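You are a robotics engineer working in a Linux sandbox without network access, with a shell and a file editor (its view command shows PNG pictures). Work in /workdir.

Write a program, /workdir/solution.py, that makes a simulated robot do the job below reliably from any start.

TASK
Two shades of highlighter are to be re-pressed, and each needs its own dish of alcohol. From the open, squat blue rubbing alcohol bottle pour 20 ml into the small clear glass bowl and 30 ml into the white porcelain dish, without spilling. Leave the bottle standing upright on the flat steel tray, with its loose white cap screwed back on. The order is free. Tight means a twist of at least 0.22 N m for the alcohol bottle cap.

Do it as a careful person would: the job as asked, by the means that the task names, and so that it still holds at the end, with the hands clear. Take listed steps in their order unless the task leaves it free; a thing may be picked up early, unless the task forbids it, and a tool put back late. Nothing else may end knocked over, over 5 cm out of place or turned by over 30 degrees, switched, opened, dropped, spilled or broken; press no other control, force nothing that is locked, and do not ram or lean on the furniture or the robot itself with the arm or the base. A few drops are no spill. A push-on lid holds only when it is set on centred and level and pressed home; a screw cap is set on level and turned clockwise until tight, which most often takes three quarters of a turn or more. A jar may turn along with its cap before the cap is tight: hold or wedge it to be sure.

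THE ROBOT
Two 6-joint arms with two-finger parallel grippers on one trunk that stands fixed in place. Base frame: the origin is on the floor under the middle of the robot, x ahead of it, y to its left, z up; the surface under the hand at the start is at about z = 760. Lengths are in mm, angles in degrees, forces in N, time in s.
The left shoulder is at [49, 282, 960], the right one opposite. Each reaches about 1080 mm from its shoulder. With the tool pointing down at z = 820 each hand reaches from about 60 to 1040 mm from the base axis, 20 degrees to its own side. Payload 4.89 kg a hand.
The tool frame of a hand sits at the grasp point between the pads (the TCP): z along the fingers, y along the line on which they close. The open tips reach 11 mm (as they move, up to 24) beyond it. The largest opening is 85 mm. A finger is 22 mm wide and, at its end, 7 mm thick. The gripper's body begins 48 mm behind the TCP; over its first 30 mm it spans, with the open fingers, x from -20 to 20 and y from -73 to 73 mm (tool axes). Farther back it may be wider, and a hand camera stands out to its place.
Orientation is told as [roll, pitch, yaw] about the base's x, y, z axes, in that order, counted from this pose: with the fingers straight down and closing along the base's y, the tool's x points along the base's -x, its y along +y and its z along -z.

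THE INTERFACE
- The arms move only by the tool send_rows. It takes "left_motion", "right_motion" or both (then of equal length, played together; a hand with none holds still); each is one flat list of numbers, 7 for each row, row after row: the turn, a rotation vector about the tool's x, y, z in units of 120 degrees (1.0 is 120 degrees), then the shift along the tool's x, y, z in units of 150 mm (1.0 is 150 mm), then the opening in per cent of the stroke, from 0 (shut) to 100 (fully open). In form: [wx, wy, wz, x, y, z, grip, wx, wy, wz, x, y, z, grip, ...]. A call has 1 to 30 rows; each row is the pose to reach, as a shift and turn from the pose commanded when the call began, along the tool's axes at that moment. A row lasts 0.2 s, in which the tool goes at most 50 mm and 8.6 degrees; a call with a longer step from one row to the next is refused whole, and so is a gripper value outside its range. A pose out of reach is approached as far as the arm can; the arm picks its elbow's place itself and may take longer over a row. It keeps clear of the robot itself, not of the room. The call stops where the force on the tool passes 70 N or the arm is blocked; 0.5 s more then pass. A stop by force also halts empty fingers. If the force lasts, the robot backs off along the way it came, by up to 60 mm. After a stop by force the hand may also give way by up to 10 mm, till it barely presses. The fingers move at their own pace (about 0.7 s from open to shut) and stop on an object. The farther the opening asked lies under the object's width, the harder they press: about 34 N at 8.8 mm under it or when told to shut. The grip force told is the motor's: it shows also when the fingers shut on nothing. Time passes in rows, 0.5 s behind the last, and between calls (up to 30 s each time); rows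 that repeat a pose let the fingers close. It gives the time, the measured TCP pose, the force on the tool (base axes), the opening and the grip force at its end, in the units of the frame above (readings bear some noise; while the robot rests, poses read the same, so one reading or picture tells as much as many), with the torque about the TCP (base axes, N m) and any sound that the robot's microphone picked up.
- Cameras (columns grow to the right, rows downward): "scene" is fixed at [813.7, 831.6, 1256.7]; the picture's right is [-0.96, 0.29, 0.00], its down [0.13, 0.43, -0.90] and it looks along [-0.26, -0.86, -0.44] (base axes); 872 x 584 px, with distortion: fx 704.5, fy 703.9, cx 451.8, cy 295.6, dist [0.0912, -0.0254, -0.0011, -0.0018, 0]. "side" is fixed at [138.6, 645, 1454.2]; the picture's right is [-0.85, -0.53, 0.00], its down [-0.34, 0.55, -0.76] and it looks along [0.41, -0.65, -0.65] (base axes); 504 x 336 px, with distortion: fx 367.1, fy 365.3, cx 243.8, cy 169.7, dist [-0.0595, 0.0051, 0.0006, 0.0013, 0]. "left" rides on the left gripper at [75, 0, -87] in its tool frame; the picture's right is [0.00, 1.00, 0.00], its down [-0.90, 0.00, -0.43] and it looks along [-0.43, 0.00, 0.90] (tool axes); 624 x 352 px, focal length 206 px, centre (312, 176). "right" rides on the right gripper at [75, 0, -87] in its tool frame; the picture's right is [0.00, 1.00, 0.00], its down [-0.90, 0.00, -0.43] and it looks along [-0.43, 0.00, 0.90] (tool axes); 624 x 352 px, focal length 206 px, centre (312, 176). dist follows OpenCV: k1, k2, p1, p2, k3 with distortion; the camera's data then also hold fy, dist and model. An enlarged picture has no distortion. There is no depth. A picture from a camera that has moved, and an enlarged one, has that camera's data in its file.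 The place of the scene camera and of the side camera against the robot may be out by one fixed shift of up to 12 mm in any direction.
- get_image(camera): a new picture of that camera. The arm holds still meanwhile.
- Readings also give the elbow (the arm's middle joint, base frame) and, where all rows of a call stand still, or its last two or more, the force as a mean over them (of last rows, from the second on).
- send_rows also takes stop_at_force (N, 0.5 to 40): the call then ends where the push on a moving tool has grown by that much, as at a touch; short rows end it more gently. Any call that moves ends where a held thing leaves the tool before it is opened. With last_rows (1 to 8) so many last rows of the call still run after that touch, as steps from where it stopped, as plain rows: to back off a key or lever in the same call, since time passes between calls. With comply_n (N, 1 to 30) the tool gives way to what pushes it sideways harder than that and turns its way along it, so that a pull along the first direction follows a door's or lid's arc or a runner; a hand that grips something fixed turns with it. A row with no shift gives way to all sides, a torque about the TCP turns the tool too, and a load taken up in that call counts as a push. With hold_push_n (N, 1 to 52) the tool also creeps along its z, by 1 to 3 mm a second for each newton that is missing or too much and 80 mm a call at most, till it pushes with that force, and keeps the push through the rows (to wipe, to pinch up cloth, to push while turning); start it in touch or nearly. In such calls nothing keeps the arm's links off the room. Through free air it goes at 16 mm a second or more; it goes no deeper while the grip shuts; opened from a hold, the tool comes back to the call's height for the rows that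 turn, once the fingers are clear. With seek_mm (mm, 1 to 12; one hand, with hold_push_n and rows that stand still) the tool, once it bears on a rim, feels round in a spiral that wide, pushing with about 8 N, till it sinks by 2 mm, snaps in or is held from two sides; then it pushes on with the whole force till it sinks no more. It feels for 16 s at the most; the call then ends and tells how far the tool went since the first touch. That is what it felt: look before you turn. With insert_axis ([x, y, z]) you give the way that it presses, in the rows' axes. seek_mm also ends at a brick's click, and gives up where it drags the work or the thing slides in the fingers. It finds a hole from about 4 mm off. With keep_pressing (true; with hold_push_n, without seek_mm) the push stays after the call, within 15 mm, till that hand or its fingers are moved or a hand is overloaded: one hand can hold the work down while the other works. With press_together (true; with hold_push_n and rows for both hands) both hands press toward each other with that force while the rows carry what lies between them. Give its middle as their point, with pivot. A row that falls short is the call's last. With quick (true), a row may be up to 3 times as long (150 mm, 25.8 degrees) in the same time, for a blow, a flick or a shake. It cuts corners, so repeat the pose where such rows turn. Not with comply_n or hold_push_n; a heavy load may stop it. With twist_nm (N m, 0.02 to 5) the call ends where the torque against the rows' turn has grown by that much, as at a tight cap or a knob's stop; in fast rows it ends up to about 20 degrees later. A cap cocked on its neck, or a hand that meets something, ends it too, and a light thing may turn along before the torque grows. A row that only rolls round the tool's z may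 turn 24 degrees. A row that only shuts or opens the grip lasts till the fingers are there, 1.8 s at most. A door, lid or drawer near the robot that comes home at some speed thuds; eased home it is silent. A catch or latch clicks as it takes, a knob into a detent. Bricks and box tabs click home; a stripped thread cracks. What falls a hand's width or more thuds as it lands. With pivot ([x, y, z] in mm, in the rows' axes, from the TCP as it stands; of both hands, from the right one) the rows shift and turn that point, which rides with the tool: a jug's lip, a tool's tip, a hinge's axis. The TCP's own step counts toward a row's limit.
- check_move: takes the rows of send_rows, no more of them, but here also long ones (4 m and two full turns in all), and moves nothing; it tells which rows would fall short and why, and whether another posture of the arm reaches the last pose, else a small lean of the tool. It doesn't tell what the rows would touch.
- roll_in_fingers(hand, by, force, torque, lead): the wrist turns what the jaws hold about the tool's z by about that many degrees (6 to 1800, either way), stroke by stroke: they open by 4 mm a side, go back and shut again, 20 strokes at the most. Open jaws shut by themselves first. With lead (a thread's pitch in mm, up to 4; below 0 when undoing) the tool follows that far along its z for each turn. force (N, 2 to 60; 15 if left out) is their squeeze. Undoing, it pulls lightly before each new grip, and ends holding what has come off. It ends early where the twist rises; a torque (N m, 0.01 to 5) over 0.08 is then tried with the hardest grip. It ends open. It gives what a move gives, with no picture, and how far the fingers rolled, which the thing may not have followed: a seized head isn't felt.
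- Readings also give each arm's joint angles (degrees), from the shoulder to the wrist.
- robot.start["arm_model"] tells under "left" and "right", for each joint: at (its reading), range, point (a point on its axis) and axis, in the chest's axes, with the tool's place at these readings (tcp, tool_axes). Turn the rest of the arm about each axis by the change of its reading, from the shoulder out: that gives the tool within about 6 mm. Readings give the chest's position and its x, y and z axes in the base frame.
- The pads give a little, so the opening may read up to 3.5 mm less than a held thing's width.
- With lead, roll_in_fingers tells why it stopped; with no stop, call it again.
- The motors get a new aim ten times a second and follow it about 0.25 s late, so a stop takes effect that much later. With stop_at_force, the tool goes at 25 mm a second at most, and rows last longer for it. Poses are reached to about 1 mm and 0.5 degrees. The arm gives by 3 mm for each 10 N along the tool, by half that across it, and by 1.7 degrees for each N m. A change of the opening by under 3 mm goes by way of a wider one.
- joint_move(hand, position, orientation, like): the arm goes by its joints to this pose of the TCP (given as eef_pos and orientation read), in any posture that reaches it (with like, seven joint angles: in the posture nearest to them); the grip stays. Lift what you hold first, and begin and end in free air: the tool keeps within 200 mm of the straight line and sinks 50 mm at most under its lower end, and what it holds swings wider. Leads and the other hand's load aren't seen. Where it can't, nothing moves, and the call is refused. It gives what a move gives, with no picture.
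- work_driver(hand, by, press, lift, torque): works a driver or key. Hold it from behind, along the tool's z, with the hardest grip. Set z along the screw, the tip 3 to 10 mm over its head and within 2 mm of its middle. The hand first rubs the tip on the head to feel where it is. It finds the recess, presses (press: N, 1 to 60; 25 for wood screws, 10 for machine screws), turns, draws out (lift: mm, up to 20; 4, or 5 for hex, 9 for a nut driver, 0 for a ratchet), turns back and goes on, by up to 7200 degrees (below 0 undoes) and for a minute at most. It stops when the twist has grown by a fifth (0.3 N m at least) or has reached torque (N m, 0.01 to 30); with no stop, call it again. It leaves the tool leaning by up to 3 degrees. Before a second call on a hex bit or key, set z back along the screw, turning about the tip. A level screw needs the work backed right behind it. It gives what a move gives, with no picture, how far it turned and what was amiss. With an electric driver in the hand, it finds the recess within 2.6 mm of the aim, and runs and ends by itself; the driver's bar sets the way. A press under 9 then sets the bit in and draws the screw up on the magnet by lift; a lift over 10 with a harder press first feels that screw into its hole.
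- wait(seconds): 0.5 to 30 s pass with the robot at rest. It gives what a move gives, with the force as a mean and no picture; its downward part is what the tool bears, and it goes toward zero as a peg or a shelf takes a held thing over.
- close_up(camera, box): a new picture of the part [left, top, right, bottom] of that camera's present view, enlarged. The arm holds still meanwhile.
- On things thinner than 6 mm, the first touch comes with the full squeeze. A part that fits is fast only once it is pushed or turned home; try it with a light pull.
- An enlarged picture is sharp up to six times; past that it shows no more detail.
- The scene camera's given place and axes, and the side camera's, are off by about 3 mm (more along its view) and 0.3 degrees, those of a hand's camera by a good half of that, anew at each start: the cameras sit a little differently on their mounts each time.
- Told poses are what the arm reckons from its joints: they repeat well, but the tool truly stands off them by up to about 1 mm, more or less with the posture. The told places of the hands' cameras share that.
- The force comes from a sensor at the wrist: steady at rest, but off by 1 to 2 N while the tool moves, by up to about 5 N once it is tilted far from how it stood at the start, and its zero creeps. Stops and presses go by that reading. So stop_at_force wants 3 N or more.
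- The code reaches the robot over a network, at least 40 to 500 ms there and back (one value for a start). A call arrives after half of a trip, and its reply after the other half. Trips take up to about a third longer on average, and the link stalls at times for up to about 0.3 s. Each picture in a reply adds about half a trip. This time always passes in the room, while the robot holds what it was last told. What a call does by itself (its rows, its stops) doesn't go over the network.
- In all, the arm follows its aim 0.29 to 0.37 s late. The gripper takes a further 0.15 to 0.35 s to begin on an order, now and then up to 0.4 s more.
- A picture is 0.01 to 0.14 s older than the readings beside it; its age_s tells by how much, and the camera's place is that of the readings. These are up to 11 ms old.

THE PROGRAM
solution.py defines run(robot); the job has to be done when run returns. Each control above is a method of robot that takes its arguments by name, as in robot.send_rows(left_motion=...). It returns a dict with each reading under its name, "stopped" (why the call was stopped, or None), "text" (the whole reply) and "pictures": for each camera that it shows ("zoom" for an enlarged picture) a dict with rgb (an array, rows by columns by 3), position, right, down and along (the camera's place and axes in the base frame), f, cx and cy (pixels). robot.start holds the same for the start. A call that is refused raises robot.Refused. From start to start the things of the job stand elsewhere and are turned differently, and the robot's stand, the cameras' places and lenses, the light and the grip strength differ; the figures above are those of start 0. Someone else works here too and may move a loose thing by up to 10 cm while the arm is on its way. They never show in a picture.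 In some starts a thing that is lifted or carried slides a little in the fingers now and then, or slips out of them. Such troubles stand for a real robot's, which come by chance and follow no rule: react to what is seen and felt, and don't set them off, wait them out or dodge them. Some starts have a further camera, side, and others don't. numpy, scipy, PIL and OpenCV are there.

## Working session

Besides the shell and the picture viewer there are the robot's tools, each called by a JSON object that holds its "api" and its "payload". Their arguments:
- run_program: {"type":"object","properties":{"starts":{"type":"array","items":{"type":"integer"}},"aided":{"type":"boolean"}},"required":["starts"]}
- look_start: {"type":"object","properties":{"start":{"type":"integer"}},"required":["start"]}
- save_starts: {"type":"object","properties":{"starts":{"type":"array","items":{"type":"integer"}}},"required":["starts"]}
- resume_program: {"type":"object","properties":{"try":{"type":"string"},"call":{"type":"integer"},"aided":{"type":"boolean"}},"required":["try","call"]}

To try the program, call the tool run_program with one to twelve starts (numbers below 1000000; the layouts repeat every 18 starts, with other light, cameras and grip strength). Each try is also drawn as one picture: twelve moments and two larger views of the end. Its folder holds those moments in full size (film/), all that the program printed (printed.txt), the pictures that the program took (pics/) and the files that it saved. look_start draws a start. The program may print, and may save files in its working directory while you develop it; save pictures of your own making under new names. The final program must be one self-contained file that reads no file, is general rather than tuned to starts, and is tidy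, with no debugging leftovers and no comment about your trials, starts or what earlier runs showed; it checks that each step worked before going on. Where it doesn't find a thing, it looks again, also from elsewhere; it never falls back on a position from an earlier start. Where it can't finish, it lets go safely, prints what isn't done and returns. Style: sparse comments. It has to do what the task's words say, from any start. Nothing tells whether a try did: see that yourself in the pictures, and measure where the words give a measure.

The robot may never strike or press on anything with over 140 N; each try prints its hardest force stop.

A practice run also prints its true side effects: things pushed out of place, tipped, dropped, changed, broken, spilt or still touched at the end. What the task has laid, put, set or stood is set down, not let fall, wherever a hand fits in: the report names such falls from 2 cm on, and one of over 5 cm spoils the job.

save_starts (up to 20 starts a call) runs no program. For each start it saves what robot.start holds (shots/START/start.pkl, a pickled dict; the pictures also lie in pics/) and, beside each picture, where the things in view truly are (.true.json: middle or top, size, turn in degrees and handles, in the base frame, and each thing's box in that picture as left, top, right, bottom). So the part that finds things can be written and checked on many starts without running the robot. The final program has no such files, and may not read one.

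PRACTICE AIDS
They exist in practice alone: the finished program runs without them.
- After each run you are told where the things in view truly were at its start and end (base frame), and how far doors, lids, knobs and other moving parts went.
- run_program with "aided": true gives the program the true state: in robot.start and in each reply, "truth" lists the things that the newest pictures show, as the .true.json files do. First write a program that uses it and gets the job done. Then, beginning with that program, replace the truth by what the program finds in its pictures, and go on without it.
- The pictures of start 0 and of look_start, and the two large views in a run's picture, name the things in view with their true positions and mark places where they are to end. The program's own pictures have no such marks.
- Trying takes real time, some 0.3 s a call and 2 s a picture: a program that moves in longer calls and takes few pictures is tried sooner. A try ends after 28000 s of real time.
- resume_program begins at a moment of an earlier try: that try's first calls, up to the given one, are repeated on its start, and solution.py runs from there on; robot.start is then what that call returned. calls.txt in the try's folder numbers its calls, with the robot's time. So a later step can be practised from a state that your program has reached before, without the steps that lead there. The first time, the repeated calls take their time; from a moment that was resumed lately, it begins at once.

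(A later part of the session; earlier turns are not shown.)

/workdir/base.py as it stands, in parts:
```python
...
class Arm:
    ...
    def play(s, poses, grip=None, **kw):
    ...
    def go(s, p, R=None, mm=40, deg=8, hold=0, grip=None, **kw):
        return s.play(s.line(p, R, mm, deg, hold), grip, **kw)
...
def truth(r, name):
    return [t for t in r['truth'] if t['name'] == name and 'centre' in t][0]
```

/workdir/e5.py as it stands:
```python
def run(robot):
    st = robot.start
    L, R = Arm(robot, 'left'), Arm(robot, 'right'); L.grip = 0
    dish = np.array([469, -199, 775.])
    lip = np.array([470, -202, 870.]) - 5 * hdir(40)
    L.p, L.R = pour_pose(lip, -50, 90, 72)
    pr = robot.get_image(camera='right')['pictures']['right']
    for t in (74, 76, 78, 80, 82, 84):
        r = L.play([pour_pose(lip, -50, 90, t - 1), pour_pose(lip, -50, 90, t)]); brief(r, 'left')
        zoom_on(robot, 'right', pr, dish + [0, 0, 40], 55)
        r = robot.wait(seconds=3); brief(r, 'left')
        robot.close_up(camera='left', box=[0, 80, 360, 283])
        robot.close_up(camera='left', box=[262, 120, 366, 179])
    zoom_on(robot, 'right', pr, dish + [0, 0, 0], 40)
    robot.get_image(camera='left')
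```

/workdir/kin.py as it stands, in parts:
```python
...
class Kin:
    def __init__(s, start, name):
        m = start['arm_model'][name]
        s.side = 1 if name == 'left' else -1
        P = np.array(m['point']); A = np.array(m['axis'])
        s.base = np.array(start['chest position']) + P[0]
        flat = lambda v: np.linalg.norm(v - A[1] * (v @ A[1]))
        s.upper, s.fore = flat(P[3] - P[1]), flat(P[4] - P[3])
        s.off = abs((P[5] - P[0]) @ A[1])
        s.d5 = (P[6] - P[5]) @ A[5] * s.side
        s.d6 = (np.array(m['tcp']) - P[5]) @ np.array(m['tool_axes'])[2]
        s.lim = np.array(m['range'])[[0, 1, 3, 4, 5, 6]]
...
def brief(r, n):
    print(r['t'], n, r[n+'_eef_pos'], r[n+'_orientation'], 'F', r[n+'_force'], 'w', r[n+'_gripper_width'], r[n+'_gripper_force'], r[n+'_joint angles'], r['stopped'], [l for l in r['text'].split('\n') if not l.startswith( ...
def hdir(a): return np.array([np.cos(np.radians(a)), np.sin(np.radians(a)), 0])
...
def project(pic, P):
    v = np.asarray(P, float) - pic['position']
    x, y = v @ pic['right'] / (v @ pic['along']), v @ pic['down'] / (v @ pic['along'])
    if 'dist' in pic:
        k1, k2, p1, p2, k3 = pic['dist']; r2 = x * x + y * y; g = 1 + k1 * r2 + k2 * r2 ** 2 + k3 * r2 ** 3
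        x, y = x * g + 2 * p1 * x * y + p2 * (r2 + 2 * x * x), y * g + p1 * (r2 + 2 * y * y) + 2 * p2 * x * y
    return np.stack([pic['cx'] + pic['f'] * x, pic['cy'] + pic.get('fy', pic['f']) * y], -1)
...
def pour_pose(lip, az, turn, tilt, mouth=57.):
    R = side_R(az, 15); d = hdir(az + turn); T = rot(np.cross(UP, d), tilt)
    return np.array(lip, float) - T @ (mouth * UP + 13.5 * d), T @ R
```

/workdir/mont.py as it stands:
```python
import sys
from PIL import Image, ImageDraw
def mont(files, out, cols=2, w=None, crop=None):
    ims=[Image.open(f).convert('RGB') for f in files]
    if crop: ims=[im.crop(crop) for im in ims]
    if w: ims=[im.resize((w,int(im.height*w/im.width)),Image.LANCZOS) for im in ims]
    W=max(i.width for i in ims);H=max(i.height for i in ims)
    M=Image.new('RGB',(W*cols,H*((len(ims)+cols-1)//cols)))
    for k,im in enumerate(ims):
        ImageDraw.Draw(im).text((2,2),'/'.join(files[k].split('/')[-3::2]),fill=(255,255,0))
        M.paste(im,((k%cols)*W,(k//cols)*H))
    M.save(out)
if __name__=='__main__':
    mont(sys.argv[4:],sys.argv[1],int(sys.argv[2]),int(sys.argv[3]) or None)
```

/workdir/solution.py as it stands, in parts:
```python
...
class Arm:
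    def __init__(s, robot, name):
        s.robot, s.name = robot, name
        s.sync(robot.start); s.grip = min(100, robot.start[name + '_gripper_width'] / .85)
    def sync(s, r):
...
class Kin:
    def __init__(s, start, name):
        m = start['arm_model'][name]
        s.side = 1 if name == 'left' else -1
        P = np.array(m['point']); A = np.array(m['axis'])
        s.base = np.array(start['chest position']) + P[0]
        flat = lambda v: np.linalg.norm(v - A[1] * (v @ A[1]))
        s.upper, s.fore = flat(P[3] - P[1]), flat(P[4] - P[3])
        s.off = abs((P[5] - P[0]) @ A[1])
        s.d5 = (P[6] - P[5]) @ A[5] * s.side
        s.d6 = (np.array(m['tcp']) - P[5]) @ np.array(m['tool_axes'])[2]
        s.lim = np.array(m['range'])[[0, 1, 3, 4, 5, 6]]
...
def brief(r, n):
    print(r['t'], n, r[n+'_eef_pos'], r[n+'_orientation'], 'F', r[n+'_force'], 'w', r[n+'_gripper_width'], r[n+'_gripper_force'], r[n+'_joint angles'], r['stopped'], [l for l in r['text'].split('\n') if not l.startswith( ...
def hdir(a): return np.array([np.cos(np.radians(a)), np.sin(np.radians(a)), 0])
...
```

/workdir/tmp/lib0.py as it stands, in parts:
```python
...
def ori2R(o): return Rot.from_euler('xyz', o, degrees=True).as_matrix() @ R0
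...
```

View /workdir/tmp/a.png

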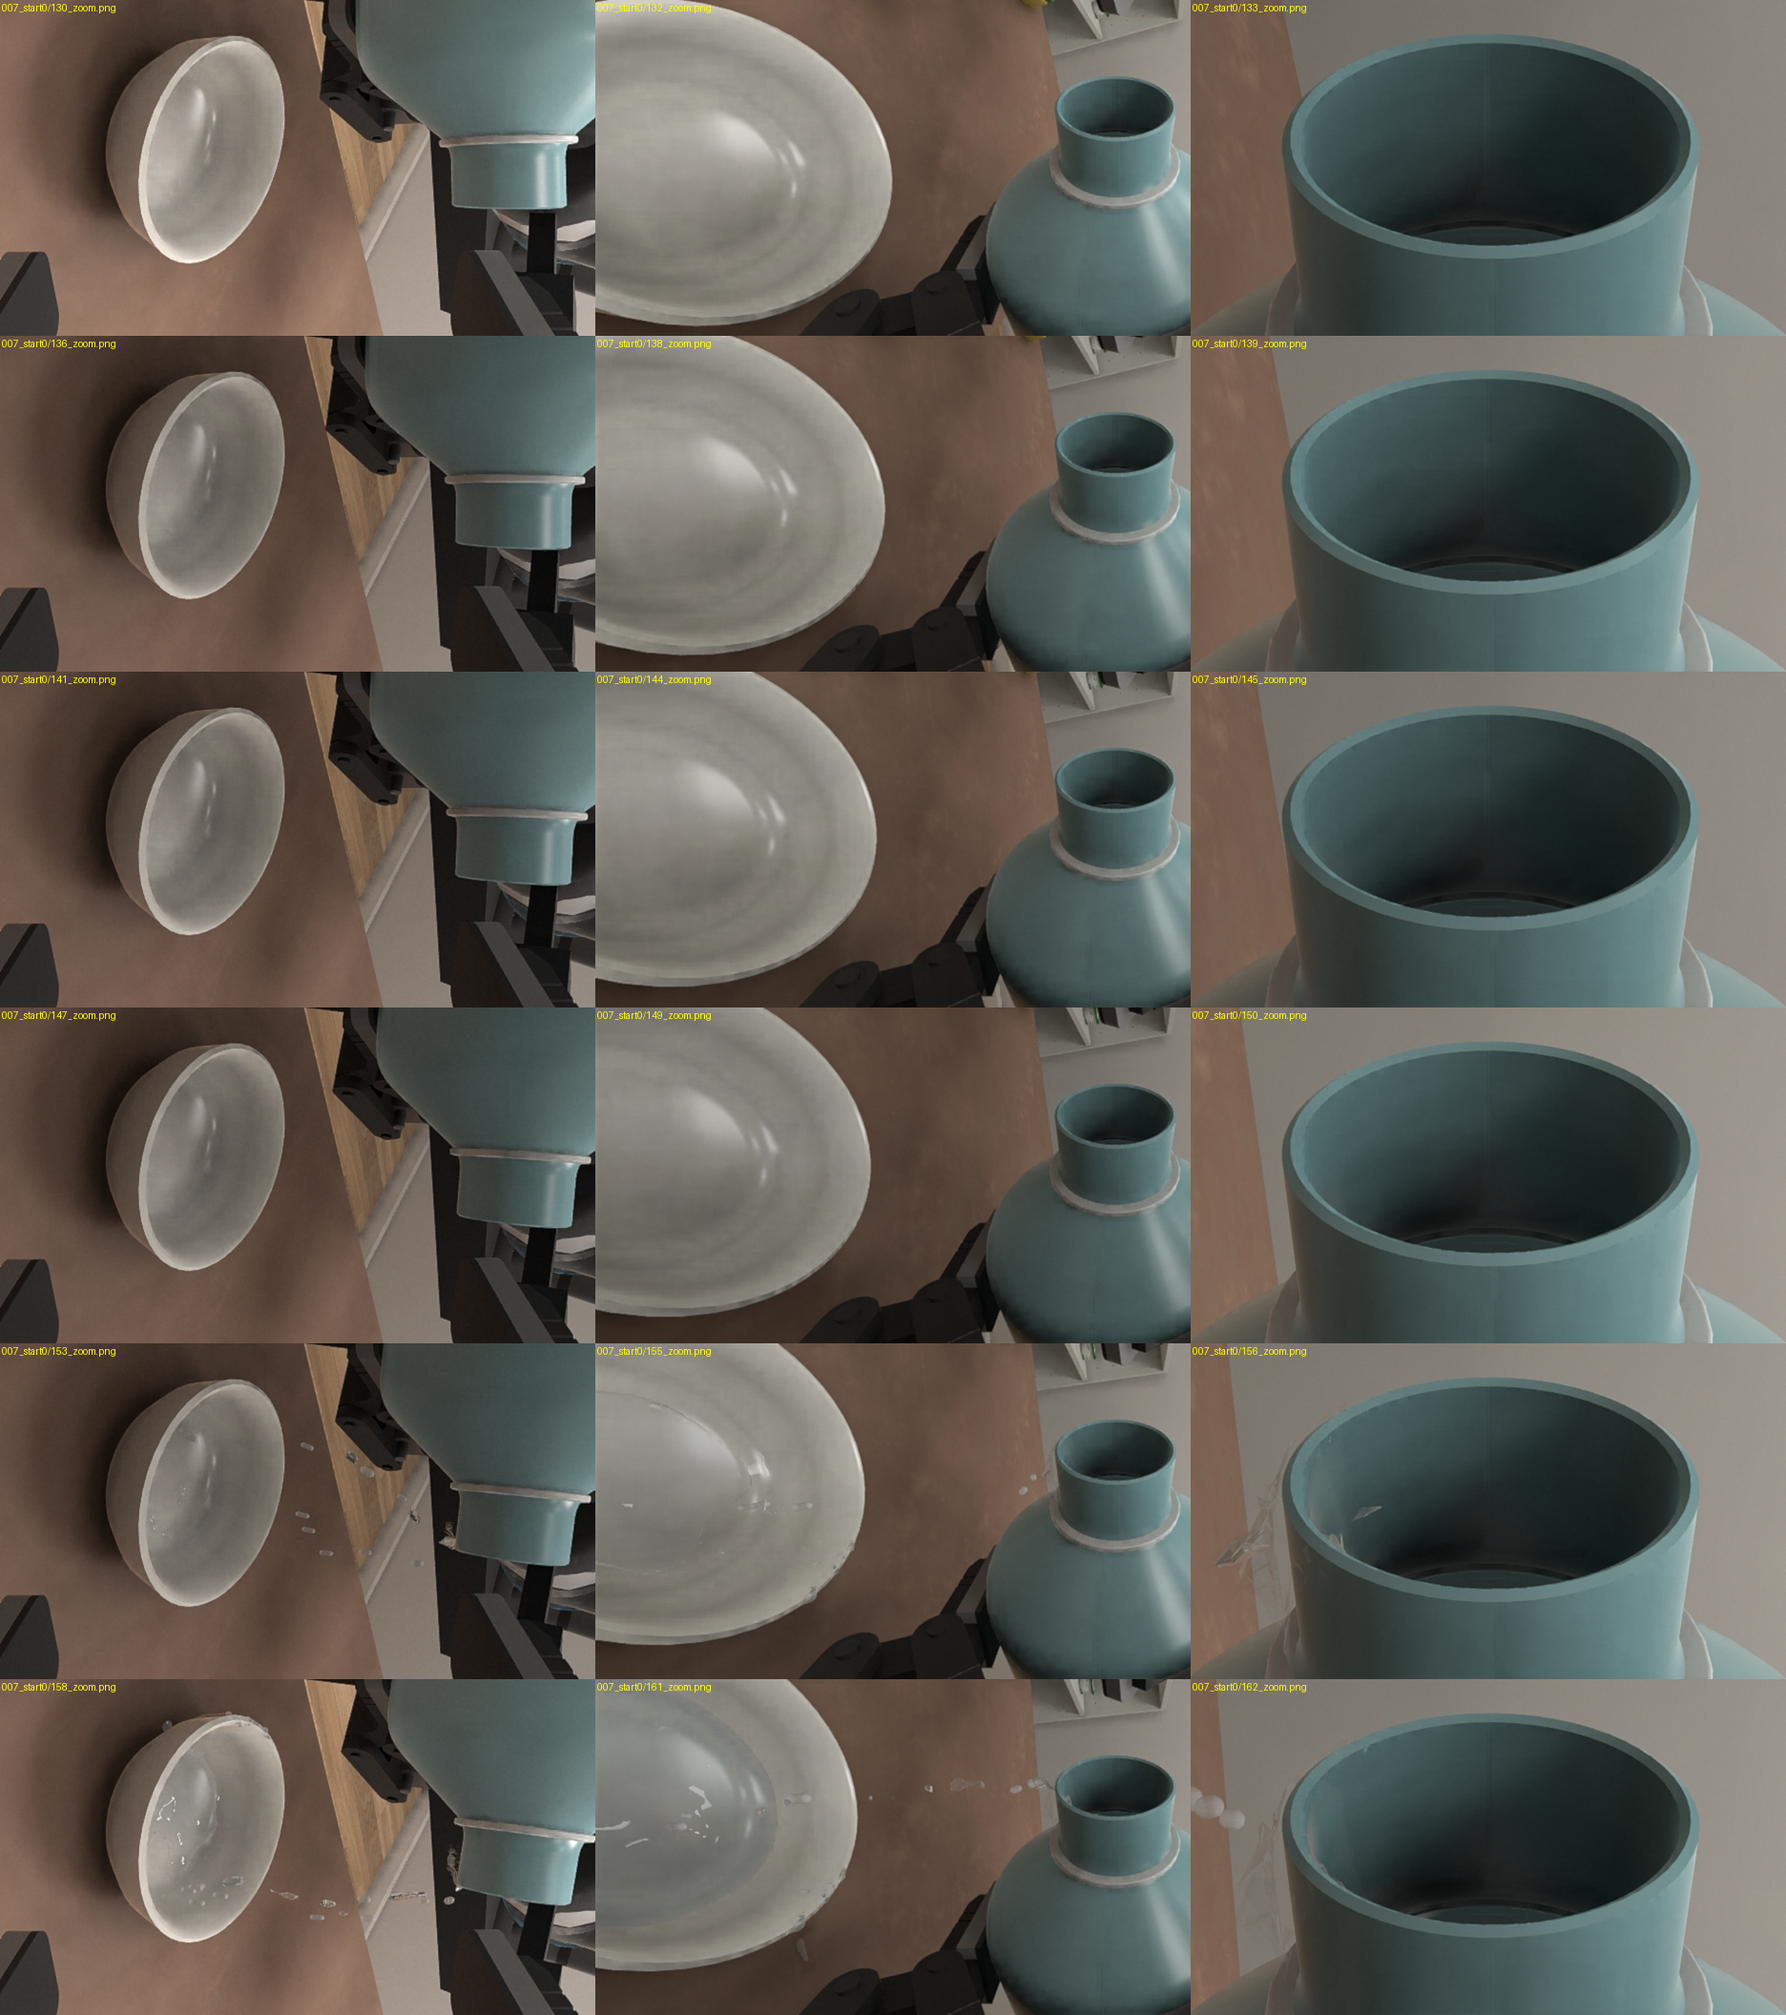

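```bash
cd /workdir; P=runs/007_start0/pics; ls $P/*.png | tail -9 | tr '\n' ' '; python3 mont.py tmp/a.png 2 936 $P/153_zoom.png $P/155_zoom.png $P/158_zoom.png $P/161_zoom.png $(ls $P/*.png | tail -2)
```

```text
runs/007_start0/pics/150_zoom.png runs/007_start0/pics/153_zoom.png runs/007_start0/pics/155_zoom.png runs/007_start0/pics/156_zoom.png runs/007_start0/pics/158_zoom.png runs/007_start0/pics/161_zoom.png runs/007_start0/pics/162_zoom.png runs/007_start0/pics/163_zoom.png runs/007_start0/pics/164_left.png 
```

View /workdir/tmp/a.png

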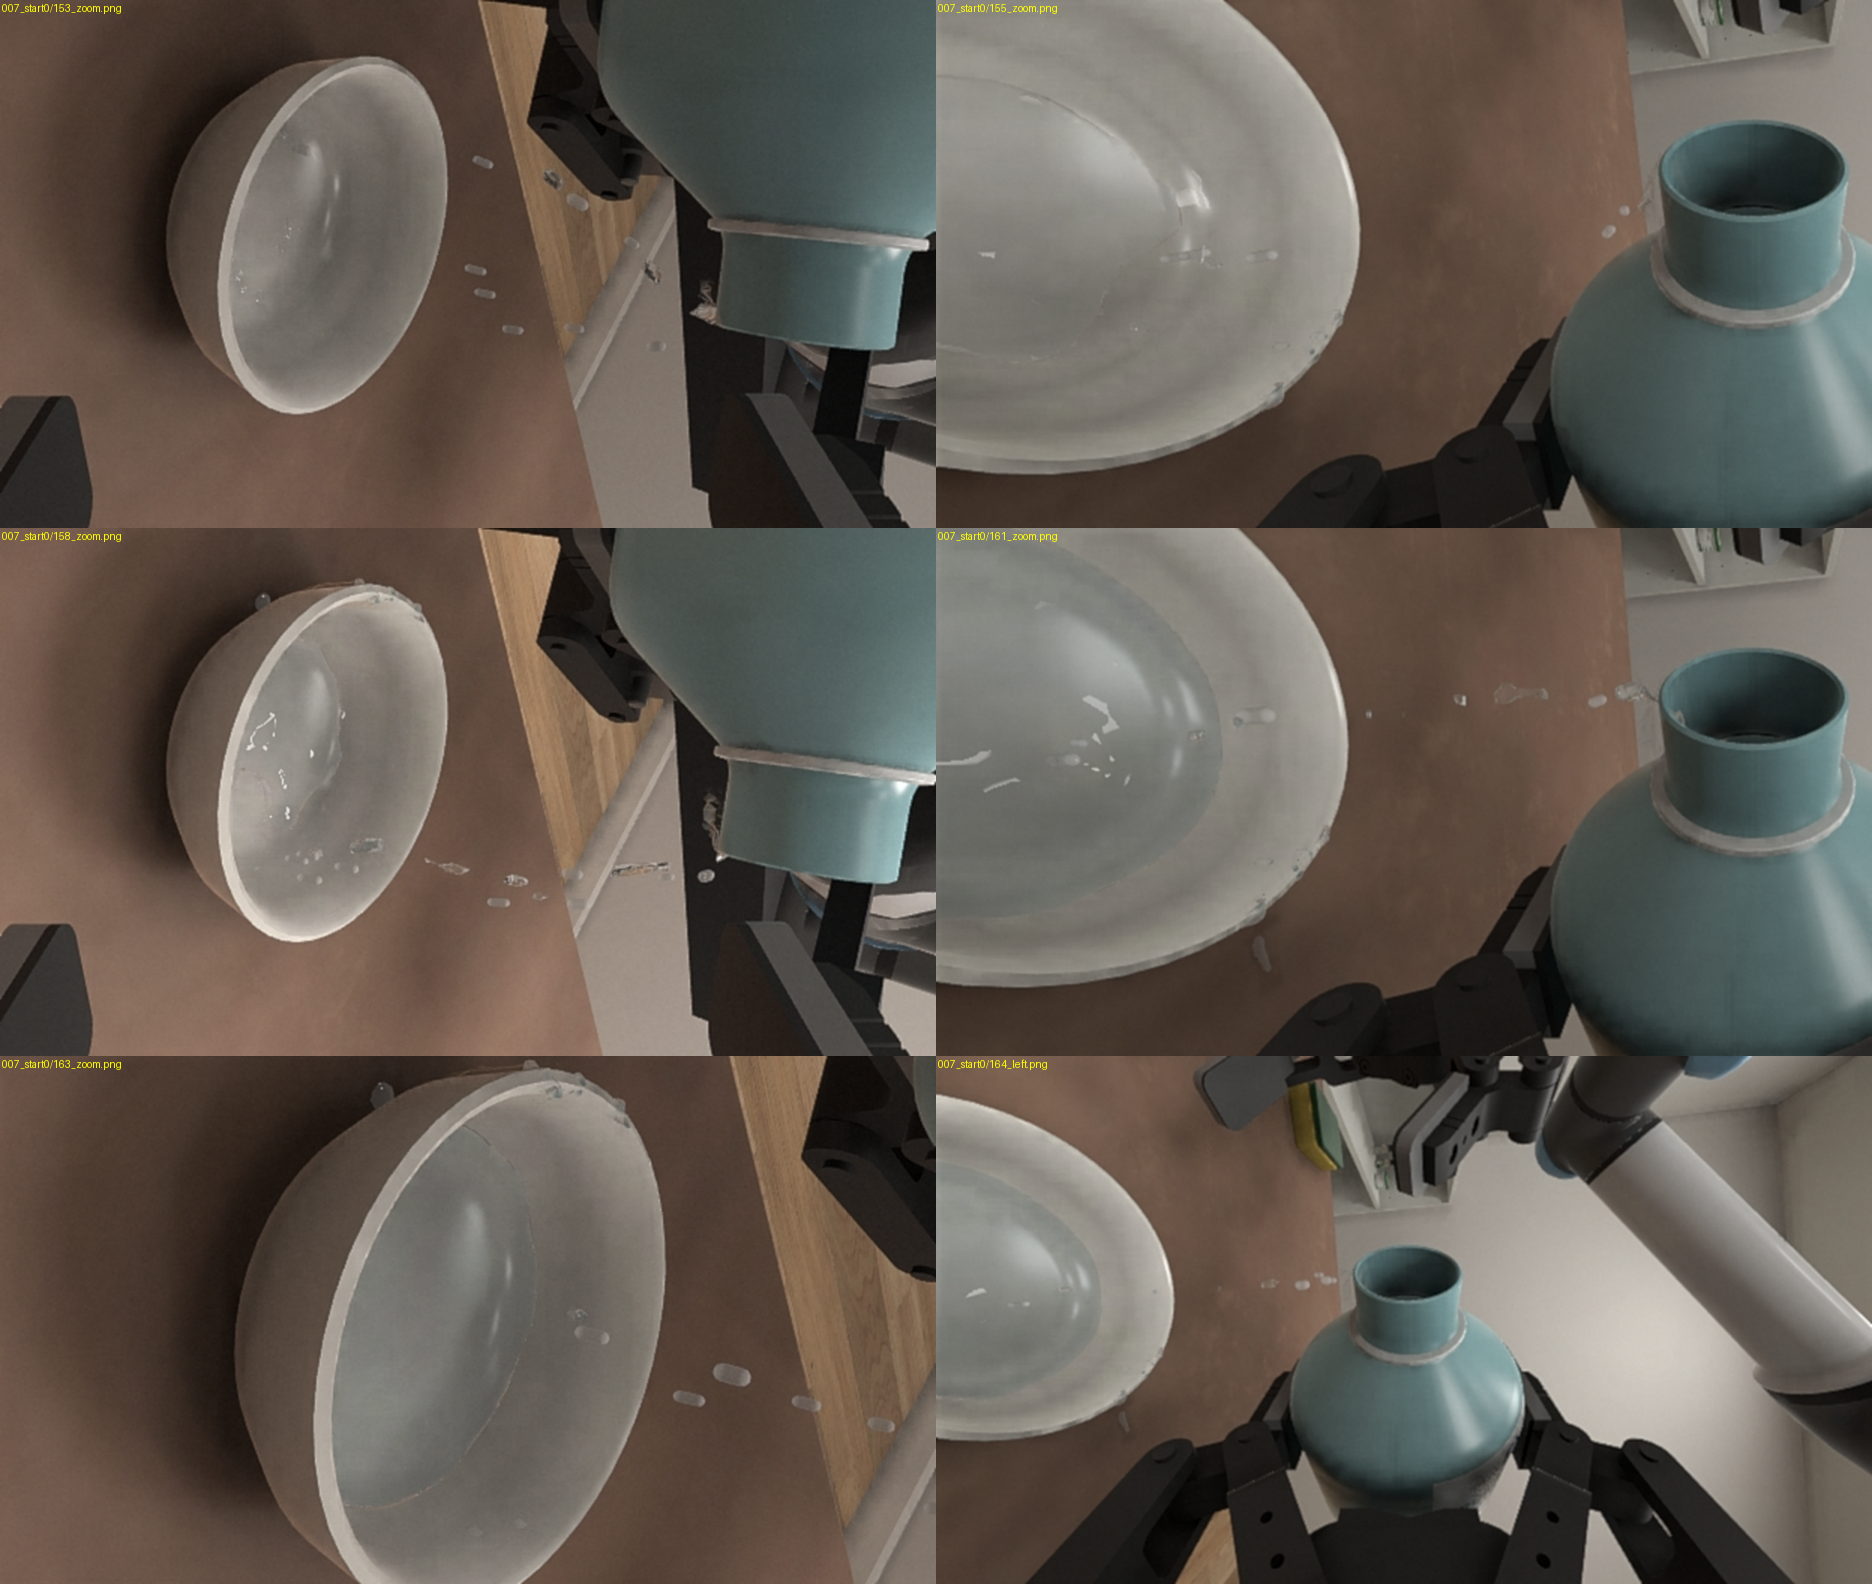

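```bash
cd /workdir; cat > e6.py <<'EOF'
def run(robot):
    st = robot.start
    L, R = Arm(robot, 'left'), Arm(robot, 'right'); L.grip = 0
    lip = np.array([600, -60, 850.])
    az, turn = -45, 65
    r = L.go(*pour_pose(lip + [0, 0, 90], az, turn, 0), mm=20); brief(r, 'left')
    r = robot.wait(seconds=3); print(r['left_mean force'])
    r = L.play([pour_pose(lip + [0, 0, 90 * (1 - t / 78)], az, turn, t) for t in np.arange(3, 79, 3)]); brief(r, 'left')
    robot.get_image(camera='left')
    r = L.play([pour_pose(lip, az, turn, t) for t in np.arange(79, 84.1, 1)]); brief(r, 'left')
    robot.get_image(camera='left')
    r = robot.wait(seconds=10); brief(r, 'left')
    r = robot.get_image(camera='left'); print(truth(r, 'rubbing alcohol bottle'))
    r = L.play([pour_pose(lip + [0, 0, 90 * (1 - t / 84)], az, turn, t) for t in np.arange(81, -1, -3)]); brief(r, 'left')
    r = robot.wait(seconds=3); print(r['left_mean force'])
    robot.get_image(camera='scene')
EOF
cat base.py kin.py e6.py > solution.py
```

```text
(no output)
```

{"api": "resume_program", "payload": {"try": "004_start0", "call": 15, "aided": true}}

```text
start 0: the program ran to its end; ended at 61 s after 11 calls; force stops 0; side effects: spilled 17 ml or g; alcohol bottle is still touched; something was spilt; picture: runs/008_start0/film.png
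truly, at the start (base frame, mm): rubbing alcohol bottle middle [410.0, -42.0, 811.0], turned -65.0 degrees; small glass bowl middle [895.0, 199.0, 781.0], turned -90.0 degrees; porcelain mixing dish middle [470.0, -202.0, 775.0], turned 113.0 degrees; drying tray top [571.0, 307.0, 761.0], turned 79.0 degrees; pan tamper middle [800.0, -245.0, 789.0], turned -75.0 degrees; paper towel middle [773.0, -105.0, 761.0], its own corners [[752.0, -27.0, 764.0], [697.0, -133.0, 760.0], [795.0, -183.0, 760.0], [849.0, -77.0, 761.0]], 100% lying open; drying tray middle [571.0, 307.0, 764.0], turned 79.0 degrees; alcohol bottle cap middle [510.0, -20.0, 768.0], turned -90.0 degrees; powder compact middle [900.0, -270.0, 764.0], turned -82.0 degrees; sponge middle [690.0, -500.0, 776.0]; compact lid middle [938.0, -265.0, 792.0], turned to 110.0 degrees (shut 0.0, open 110.0)
truly, at the end (base frame, mm): rubbing alcohol bottle middle [586.0, -64.0, 886.0], turned -60.0 degrees; small glass bowl middle [895.0, 199.0, 781.0], turned -90.0 degrees; porcelain mixing dish middle [470.0, -202.0, 775.0], turned 113.0 degrees; drying tray top [571.0, 307.0, 761.0], turned 79.0 degrees; alcohol bottle cap middle [510.0, -20.0, 768.0], turned -90.0 degrees; paper towel middle [773.0, -105.0, 761.0], its own corners [[752.0, -27.0, 764.0], [697.0, -133.0, 760.0], [795.0, -183.0, 760.0], [849.0, -77.0, 761.0]], 100% lying open; sticky note middle [766.0, 84.0, 773.0], its own corners [[728.0, 119.0, 774.0], [731.0, 46.0, 772.0], [804.0, 49.0, 772.0], [801.0, 123.0, 774.0]], 100% lying open; palette lid middle [791.0, 92.0, 770.0], turned to 180.0 degrees (shut 0.0, open 180.0); peach highlighter pan middle [742.0, 154.0, 771.0], turned -87.0 degrees; pan tamper middle [800.0, -245.0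, 789.0], turned -75.0 degrees; sticky note middle [818.0, 87.0, 773.0], its own corners [[779.0, 121.0, 774.0], [783.0, 48.0, 772.0], [857.0, 53.0, 772.0], [852.0, 126.0, 775.0]], 100% lying open; copper highlighter pan middle [773.0, 156.0, 771.0], turned -87.0 degrees; highlighter palette middle [788.0, 157.0, 770.0], turned -87.0 degrees; bronze highlighter pan middle [803.0, 158.0, 771.0], turned -87.0 degrees; cut gift card middle [898.0, 49.0, 766.0], turned 52.0 degrees; champagne highlighter pan middle [833.0, 159.0, 771.0], turned -87.0 degrees
truly, parts that move: compact lid turns from 0 (shut) to 110 (open) degrees: 110 at the start, 110 to 110 on the way, 110 at the end; palette lid turns from 0 (shut) to 180 (open) degrees: 180 at the start, 180 to 180 on the way, 180 at the end
26.5 left [587.3, -65.0, 882.9] [0.6, 75.0, 135.5] F [-2.4, 0.1, -3.5] w 74.0 33.6 [25.3, 31.1, 0.0, 105.0, 30.2, -70.9, -5.2] None []
[-1.81, -0.19, -3.38]
36.2 left [545.2, -80.5, 851.9] [63.0, 5.3, -173.9] F [-1.3, -0.2, -3.5] w 74.0 32.7 [17.9, 42.5, 0.0, 86.2, -9.6, -37.2, 42.2] None []
38.6 left [545.1, -80.7, 857.8] [64.7, -0.2, -173.3] F [-0.6, -0.3, -3.9] w 74.0 33.1 [17.3, 43.4, 0.0, 84.9, -11.2, -34.2, 46.1] None []
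49.7 left [545.0, -80.8, 857.6] [64.5, -0.6, -173.4] F [-1.0, 0.2, -3.5] w 74.0 33.3 [17.3, 43.5, 0.0, 84.6, -11.8, -34.2, 46.1] None []
{'name': 'rubbing alcohol bottle', 'centre': [547.0, -78.0, 858.0], 'size': [77.0, 77.0, 103.0], 'yaw': -67.0, 'tilt': 84, 'foot_top_z': [809.0, 908.0]}
56.5 left [587.3, -64.8, 883.2] [1.4, 75.1, 136.3] F [-2.1, -0.2, -3.0] w 74.0 33.3 [25.3, 31.1, 0.0, 105.0, 30.3, -70.9, -4.9] None []
[-1.82, -0.15, -3.31]
```

```bash
cd /workdir; P=runs/008_start0/pics; python3 mont.py tmp/a.png 2 624 $(ls $P/*.png | tail -4)
```

```text
(no output)
```

View /workdir/tmp/a.png

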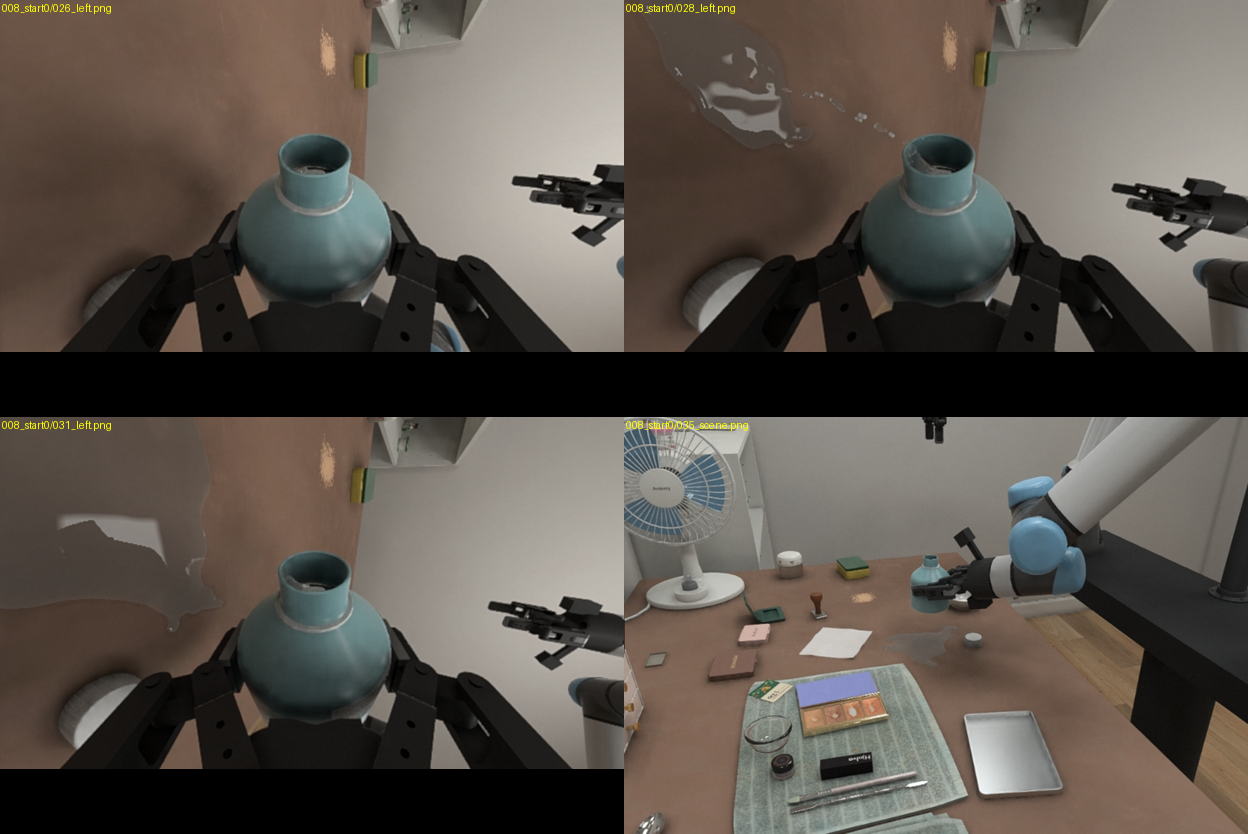

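```bash
cd /workdir; cat > dev.py <<'EOF'
import json, glob, pickle, numpy as np, cv2
from PIL import Image
np.set_printoptions(precision=2, suppress=True, linewidth=200)
def load(path):
    path = path.replace('.png', '')
    d = json.load(open(path + '.json'))
    for k in ('position', 'right', 'down', 'along', 'dist'):
        if k in d: d[k] = np.array(d[k], float)
    d['rgb'] = np.array(Image.open(path + '.png').convert('RGB'))
    return d
def save(img, name='tmp/a.png', scale=1):
    img = np.clip(img, 0, 255).astype(np.uint8)
    if scale != 1: img = cv2.resize(img, None, fx=scale, fy=scale, interpolation=cv2.INTER_CUBIC)
    Image.fromarray(img).save(name)
def tile(ims, cols):
    ims = [np.dstack([i] * 3) if i.ndim == 2 else i for i in ims]
    H = max(i.shape[0] for i in ims); W = max(i.shape[1] for i in ims)
    M = np.zeros((H * ((len(ims) + cols - 1) // cols), W * cols, 3), np.uint8)
    for k, i in enumerate(ims): M[k // cols * H:k // cols * H + i.shape[0], k % cols * W:k % cols * W + i.shape[1]] = np.clip(i, 0, 255)
    return M
def true_of(i):
    d = {}
    for f in glob.glob(f'shots/{i}/pics/*.true.json'):
        for t in json.load(open(f))['things']:
            d.setdefault(t['name'], {}).update(t)
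    return d
EOF
cat base.py kin.py > lib0.py; cat > tmp/g1.py <<'EOF'
import sys; sys.path.insert(0,'.')
from dev import *; from lib0 import *
def plane(pic,o,a,b,ra,rb,s):
    A,B=np.meshgrid(np.arange(ra[0],ra[1],1/s),np.arange(rb[1],rb[0],-1/s))
    uv=project(pic,o+A[...,None]*a+B[...,None]*b).astype(np.float32)-.5
    im=cv2.remap(pic['rgb'],uv[...,0],uv[...,1],cv2.INTER_CUBIC)
    im=(255*(im/255.)**.6).astype(np.uint8)
    for v in range(int(np.ceil(ra[0]/20))*20,ra[1],20):
        x=int((v-ra[0])*s); im[::4,x]=(255,255,0); cv2.putText(im,str(v),(x,12),0,.35,(255,0,0))
    for v in range(int(np.ceil(rb[0]/20))*20,rb[1],20):
        y=min(int((rb[1]-v)*s),im.shape[0]-1); im[y,::4]=(255,255,0); cv2.putText(im,str(v),(0,y),0,.35,(255,0,0))
    return im
ims=[]
for i,n in ((4,'left'),(13,'left'),(8,'right')):
    st=pickle.load(open(f'shots/{i}/start.pkl','rb')); pic=st['pictures']['scene']
    R=ori2R(st[n+'_orientation'])
    ims.append(plane(pic,np.array(st[n+'_eef_pos']),R[:,0],-R[:,2],(-90,130),(-30,220),2.7))
save(tile(ims,3))
EOF
python3 tmp/g1.py
```

```text
(no output)
```

View /workdir/tmp/a.png

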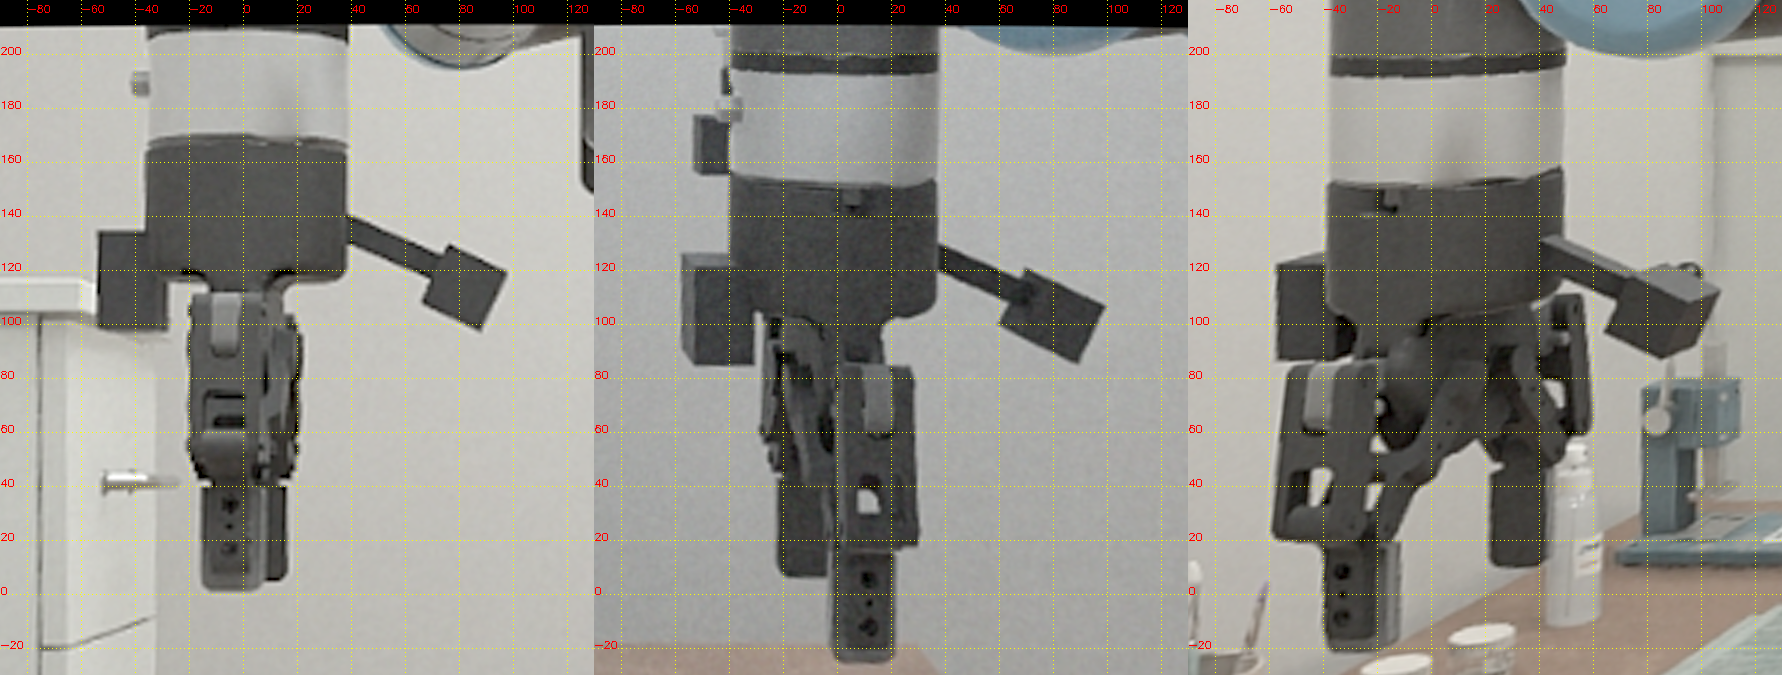

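```bash
cd /workdir
cat > p_core.py <<'EOF'
"""Pour two measures of alcohol, screw the cap on and stand the bottle on the tray."""

from collections import namedtuple

import cv2
import numpy as np
from scipy import ndimage
from scipy.optimize import brentq, least_squares
from scipy.spatial.transform import Rotation

# Lengths in mm, angles in degrees, volumes in ml.
TABLE = 760.0
UP = np.array([0.0, 0.0, 1.0])
TOOL_DOWN = np.diag([-1.0, 1.0, -1.0])
CAMERA_AT = np.array([75.0, 0.0, -87.0])
CAMERA_PITCH = 25.5


class Trouble(Exception):
    pass


# ---------------------------------------------------------------- geometry

def unit(v):
    v = np.asarray(v, float)
    return v / np.maximum(np.linalg.norm(v, axis=-1, keepdims=True), 1e-9)


def turn(axis, degrees):
    return Rotation.from_rotvec(unit(axis) * np.radians(degrees)).as_matrix()


def heading(azimuth):
    return np.array([np.cos(np.radians(azimuth)), np.sin(np.radians(azimuth)), 0.0])


def azimuth_of(v):
    return np.degrees(np.arctan2(v[1], v[0]))


def angle_between(a, b):
    return np.degrees(np.arccos(np.clip(unit(a) @ unit(b), -1, 1)))


def at_height(p, z):
    return np.array([p[0], p[1], z], float)


def apart(a, b):
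    return np.hypot(a[0] - b[0], a[1] - b[1])


def ring(centre, radius, angles, axis=UP):
    """Points of a circle; angles count from the direction nearest to +x."""
    second = unit(np.cross(axis, [1.0, 0.0, 0.0] if abs(axis[0]) < 0.99 else -UP))
    a = np.radians(angles)[:, None]
    return centre + radius * (np.cos(a) * np.cross(second, axis) + np.sin(a) * second)


def straight(start, end, mm, degrees):
    (p0, r0), (p1, r1) = start, end
    swing = Rotation.from_matrix(r1 @ r0.T).as_rotvec()
    steps = max(np.linalg.norm(p1 - p0) / mm, np.degrees(np.linalg.norm(swing)) / degrees, 1)
    n = int(np.ceil(steps - 1e-9))
    return [(p0 + (p1 - p0) * s, Rotation.from_rotvec(swing * s).as_matrix() @ r0)
            for s in np.arange(1, n + 1) / n]


# ---------------------------------------------------------------- arms

class Arm:
    def __init__(self, robot, name):
        self.robot, self.name = robot, name
        self.side = 1 if name == "left" else -1
        model = robot.start["arm_model"][name]
        points, axes = np.array(model["point"]), np.array(model["axis"])
        self.base = np.array(robot.start["chest position"]) + points[0]
        self.upper = np.linalg.norm(np.cross(points[3] - points[1], axes[1]))
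        self.fore = np.linalg.norm(np.cross(points[4] - points[3], axes[1]))
        self.offset = abs((points[5] - points[0]) @ axes[1])
        self.wrist = abs((points[6] - points[5]) @ axes[5])
        self.hand = (np.array(model["tcp"]) - points[5]) @ np.array(model["tool_axes"])[2]
        self.limits = np.array(model["range"])[[0, 1, 3, 4, 5, 6]]
        self.reply = robot.start
        self.aim = self.pose
        self.grip = min(100.0, self.width / 0.85)

    def reading(self, key):
        return np.array(self.reply[f"{self.name}_{key}"], float)

    @property
    def pose(self):
        turned = Rotation.from_euler("xyz", self.reading("orientation"), degrees=True)
        return self.reading("eef_pos"), turned.as_matrix() @ TOOL_DOWN

    @property
    def width(self):
        return float(self.reading("gripper_width"))

    @property
    def flipped(self):
        return self.reading("joint angles")[5] < 0

    def joints(self, p, r, flipped):
        """Elbow-up joint angles for poses, and the reach that is left."""
        def dot(a, b):
            return (a * b).sum(-1)

        x, z = r[..., 0], r[..., 2]
        sign = -1 if flipped else 1
        centre = p - self.hand * z - self.base
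        out = np.maximum(np.hypot(centre[..., 0], centre[..., 1]), self.offset + 1e-6)
        pan = np.arctan2(centre[..., 1], centre[..., 0]) + self.side * np.arcsin(self.offset / out)
        ahead = np.stack([np.cos(pan), np.sin(pan), 0 * pan], -1)
        across = np.cross(UP, ahead)
        link = sign * unit(np.cross(z, across))
        knee = centre - self.wrist * link
        far, high = dot(knee, ahead), knee[..., 2]
        a, b = self.upper, self.fore
        elbow = np.arccos(np.clip((far ** 2 + high ** 2 - a * a - b * b) / (2 * a * b), -1, 1))
        lift = np.arctan2(far, high) - np.arctan2(b * np.sin(elbow), a + b * np.cos(elbow))
        pitch = lift + elbow + np.pi / 2 - np.arctan2(dot(link, ahead), link[..., 2])
        low = np.radians(self.limits[3].mean()) - np.pi
        pitch = (pitch - low) % (2 * np.pi) + low
        yaw = sign * np.arccos(np.clip(-self.side * dot(z, across), -1, 1))
        roll = self.side * np.arctan2(dot(np.cross(link, x), z), -dot(link, x))
        angles = np.degrees(np.stack([-self.side * pan, lift, elbow, pitch, yaw, roll], -1))
        return angles, a + b - np.hypot(far, high)

    def strain(self, poses, flipped):
        """Small for easy poses, infinite for those the arm can't take."""
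        q, spare = self.joints(np.array([p for p, _ in poses]), np.array([r for _, r in poses]), flipped)
        room = np.minimum(q - self.limits[:, 0], self.limits[:, 1] - q)
        bend = np.abs(np.abs(q[:, 4]) - 90).max()
        if spare.min() < 4 or room.min() < 5 or bend > 68 or q[:, 2].max() > 152:
            return np.inf
        return (bend / 45) ** 2 + 20 / spare.min() + max(q[:, 2].max() - 135, 0) / 10

    def play(self, poses, grip=None, **options):
        """Run through the poses; returns why it stopped, or None."""
        if grip is not None:
            self.grip = grip
        for first in range(0, len(poses), 30):
            part = poses[first:first + 30]
            origin, axes = self.aim
            rows = []
            for p, r in part:
                rows += list(Rotation.from_matrix(axes.T @ r).as_rotvec(degrees=True) / 120)
                rows += list(axes.T @ (p - origin) / 150) + [self.grip]
            motion = {f"{self.name}_motion": [float(v) for v in rows]}
            self.reply = self.robot.send_rows(**motion, **options)
            short = "out of reach" in self.reply["text"]
            self.aim = part[-1]
            if self.reply["stopped"] or short or "hold_push_n" in options:
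                self.aim = self.pose
            if self.reply["stopped"] or short:
                return self.reply["stopped"] or "out of reach"
        return None

    def go(self, p, r=None, mm=40.0, degrees=8.0, rest=0, **options):
        end = (np.asarray(p, float), self.aim[1] if r is None else r)
        return self.play(straight(self.aim, end, mm, degrees) + [end] * rest, **options)

    def shift(self, by, **options):
        return self.go(self.aim[0] + by, **options)

    def travel(self, p, r=None, **options):
        why = self.go(p, r, **options)
        if why:
            raise Trouble(f"the {self.name} arm was stopped: {why}")

    def trim(self, p, r):
        """Take out what is left between a pose and the measured one."""
        self.aim = self.pose
        return self.go(p, r, rest=1)

    def fingers(self, opening):
        self.play([self.aim] * 3, grip=float(np.clip(opening / 0.85, 0, 100)))

    def repose(self, p, r, flipped):
        q, _ = self.joints(p, r, flipped)
        angles = Rotation.from_matrix(r @ TOOL_DOWN).as_euler("xyz", degrees=True)
        self.reply = self.robot.joint_move(
            hand=self.name, position=p.tolist(), orientation=angles.tolist(),
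            like=np.insert(q, 2, 0.0).tolist())
        self.aim = self.pose

    def picture(self):
        return self.robot.get_image(camera=self.name)["pictures"][self.name]

    def close_up(self, points, margin=1.15):
        """An enlarged picture that holds the points."""
        view = self.robot.start["pictures"][self.name]
        size = np.array(view["rgb"].shape[1::-1])
        p, r = self.pose
        lens = r @ turn([0, 1, 0], -CAMERA_PITCH)
        seen = project(dict(view, position=p + r @ CAMERA_AT, right=lens[:, 1],
                            down=-lens[:, 0], along=lens[:, 2]), points)
        low, high = np.clip(seen.min(0), 0, size), np.clip(seen.max(0), 0, size)
        half = size / 2 * np.clip(margin * ((high - low) / size).max(), 1 / 6, 1)
        middle = np.clip((low + high) / 2, half, size - half)
        box = [int(round(v)) for v in (*(middle - half), *(middle + half))]
        return self.robot.close_up(camera=self.name, box=box)["pictures"]["zoom"]


# ---------------------------------------------------------------- pictures

def project(pic, points):
    v = np.asarray(points, float) - pic["position"]
    depth = np.maximum(v @ pic["along"], 1e-3)
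    x, y = v @ pic["right"] / depth, v @ pic["down"] / depth
    if "dist" in pic:
        k1, k2, p1, p2, k3 = pic["dist"]
        s = np.minimum(x * x + y * y, 1.0)
        gain = 1 + s * (k1 + s * (k2 + s * k3))
        x, y = (x * gain + 2 * p1 * x * y + p2 * (s + 2 * x * x),
                y * gain + 2 * p2 * x * y + p1 * (s + 2 * y * y))
    return np.stack([pic["cx"] + pic["f"] * x, pic["cy"] + pic.get("fy", pic["f"]) * y], -1) - 0.5


def sample(image, pixels):
    """Image values at the pixels; NaN outside the picture."""
    pixels = np.clip(pixels, -9, 9999).astype(np.float32)
    flat = pixels.reshape(-1, pixels.shape[-2], 2)
    values = cv2.remap(image.astype(np.float32), flat[..., 0], flat[..., 1], cv2.INTER_LINEAR,
                       borderMode=cv2.BORDER_CONSTANT, borderValue=(np.nan,) * 3)
    return values.reshape(pixels.shape[:-1] + image.shape[2:])


def log_colour(pic, blur=0.8):
    return np.log(cv2.GaussianBlur(pic["rgb"].astype(np.float32), (0, 0), blur) + 8)
EOF
cat > tmp/g2.py <<'EOF'
import sys; sys.path.insert(0,'.')
from dev import *; from p_core import *
def draw(pic,curves,scale=2):
    im=cv2.resize(pic['rgb'],None,fx=scale,fy=scale,interpolation=cv2.INTER_CUBIC); im=(255*(im/255.)**.7).astype(np.uint8)
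    for c in curves:
        for u,v in (project(pic,c)+.5)*scale: cv2.circle(im,(int(u),int(v)),1,(255,0,0),-1)
    return im
A=np.arange(0,360,6.)
top=load('runs/002_start0/pics/005_zoom'); side=load('runs/002_start0/pics/006_zoom')
c=np.array([409.7,-42.2,0])
prof=[(12.7,863),(13.9,863),(16.8,846),(38.4,820),(38.4,767)]
a=draw(top,[ring(c+[0,0,z],r,A) for r,z in prof])
# side view, rectified on the plane through the axis
d=unit(at_height(c-side['position'],0)); s=np.cross(d,UP)
X,Z=np.meshgrid(np.arange(-55,55,.15),np.arange(880,735,-.15))
im=np.nan_to_num(sample(side['rgb'],project(side,c+X[...,None]*s+Z[...,None]*UP))).astype(np.uint8).copy()
for v in range(-50,51,10): im[::5,int((v+55)/.15)]=255
for v in range(740,880,10): im[int((880-v)/.15),::5]=255; cv2.putText(im,str(v),(0,int((880-v)/.15)),0,.4,(255,255,0))
save(tile([a[:,150:1100],im],2))
EOF
python3 tmp/g2.py
```

```text
(no output)
```

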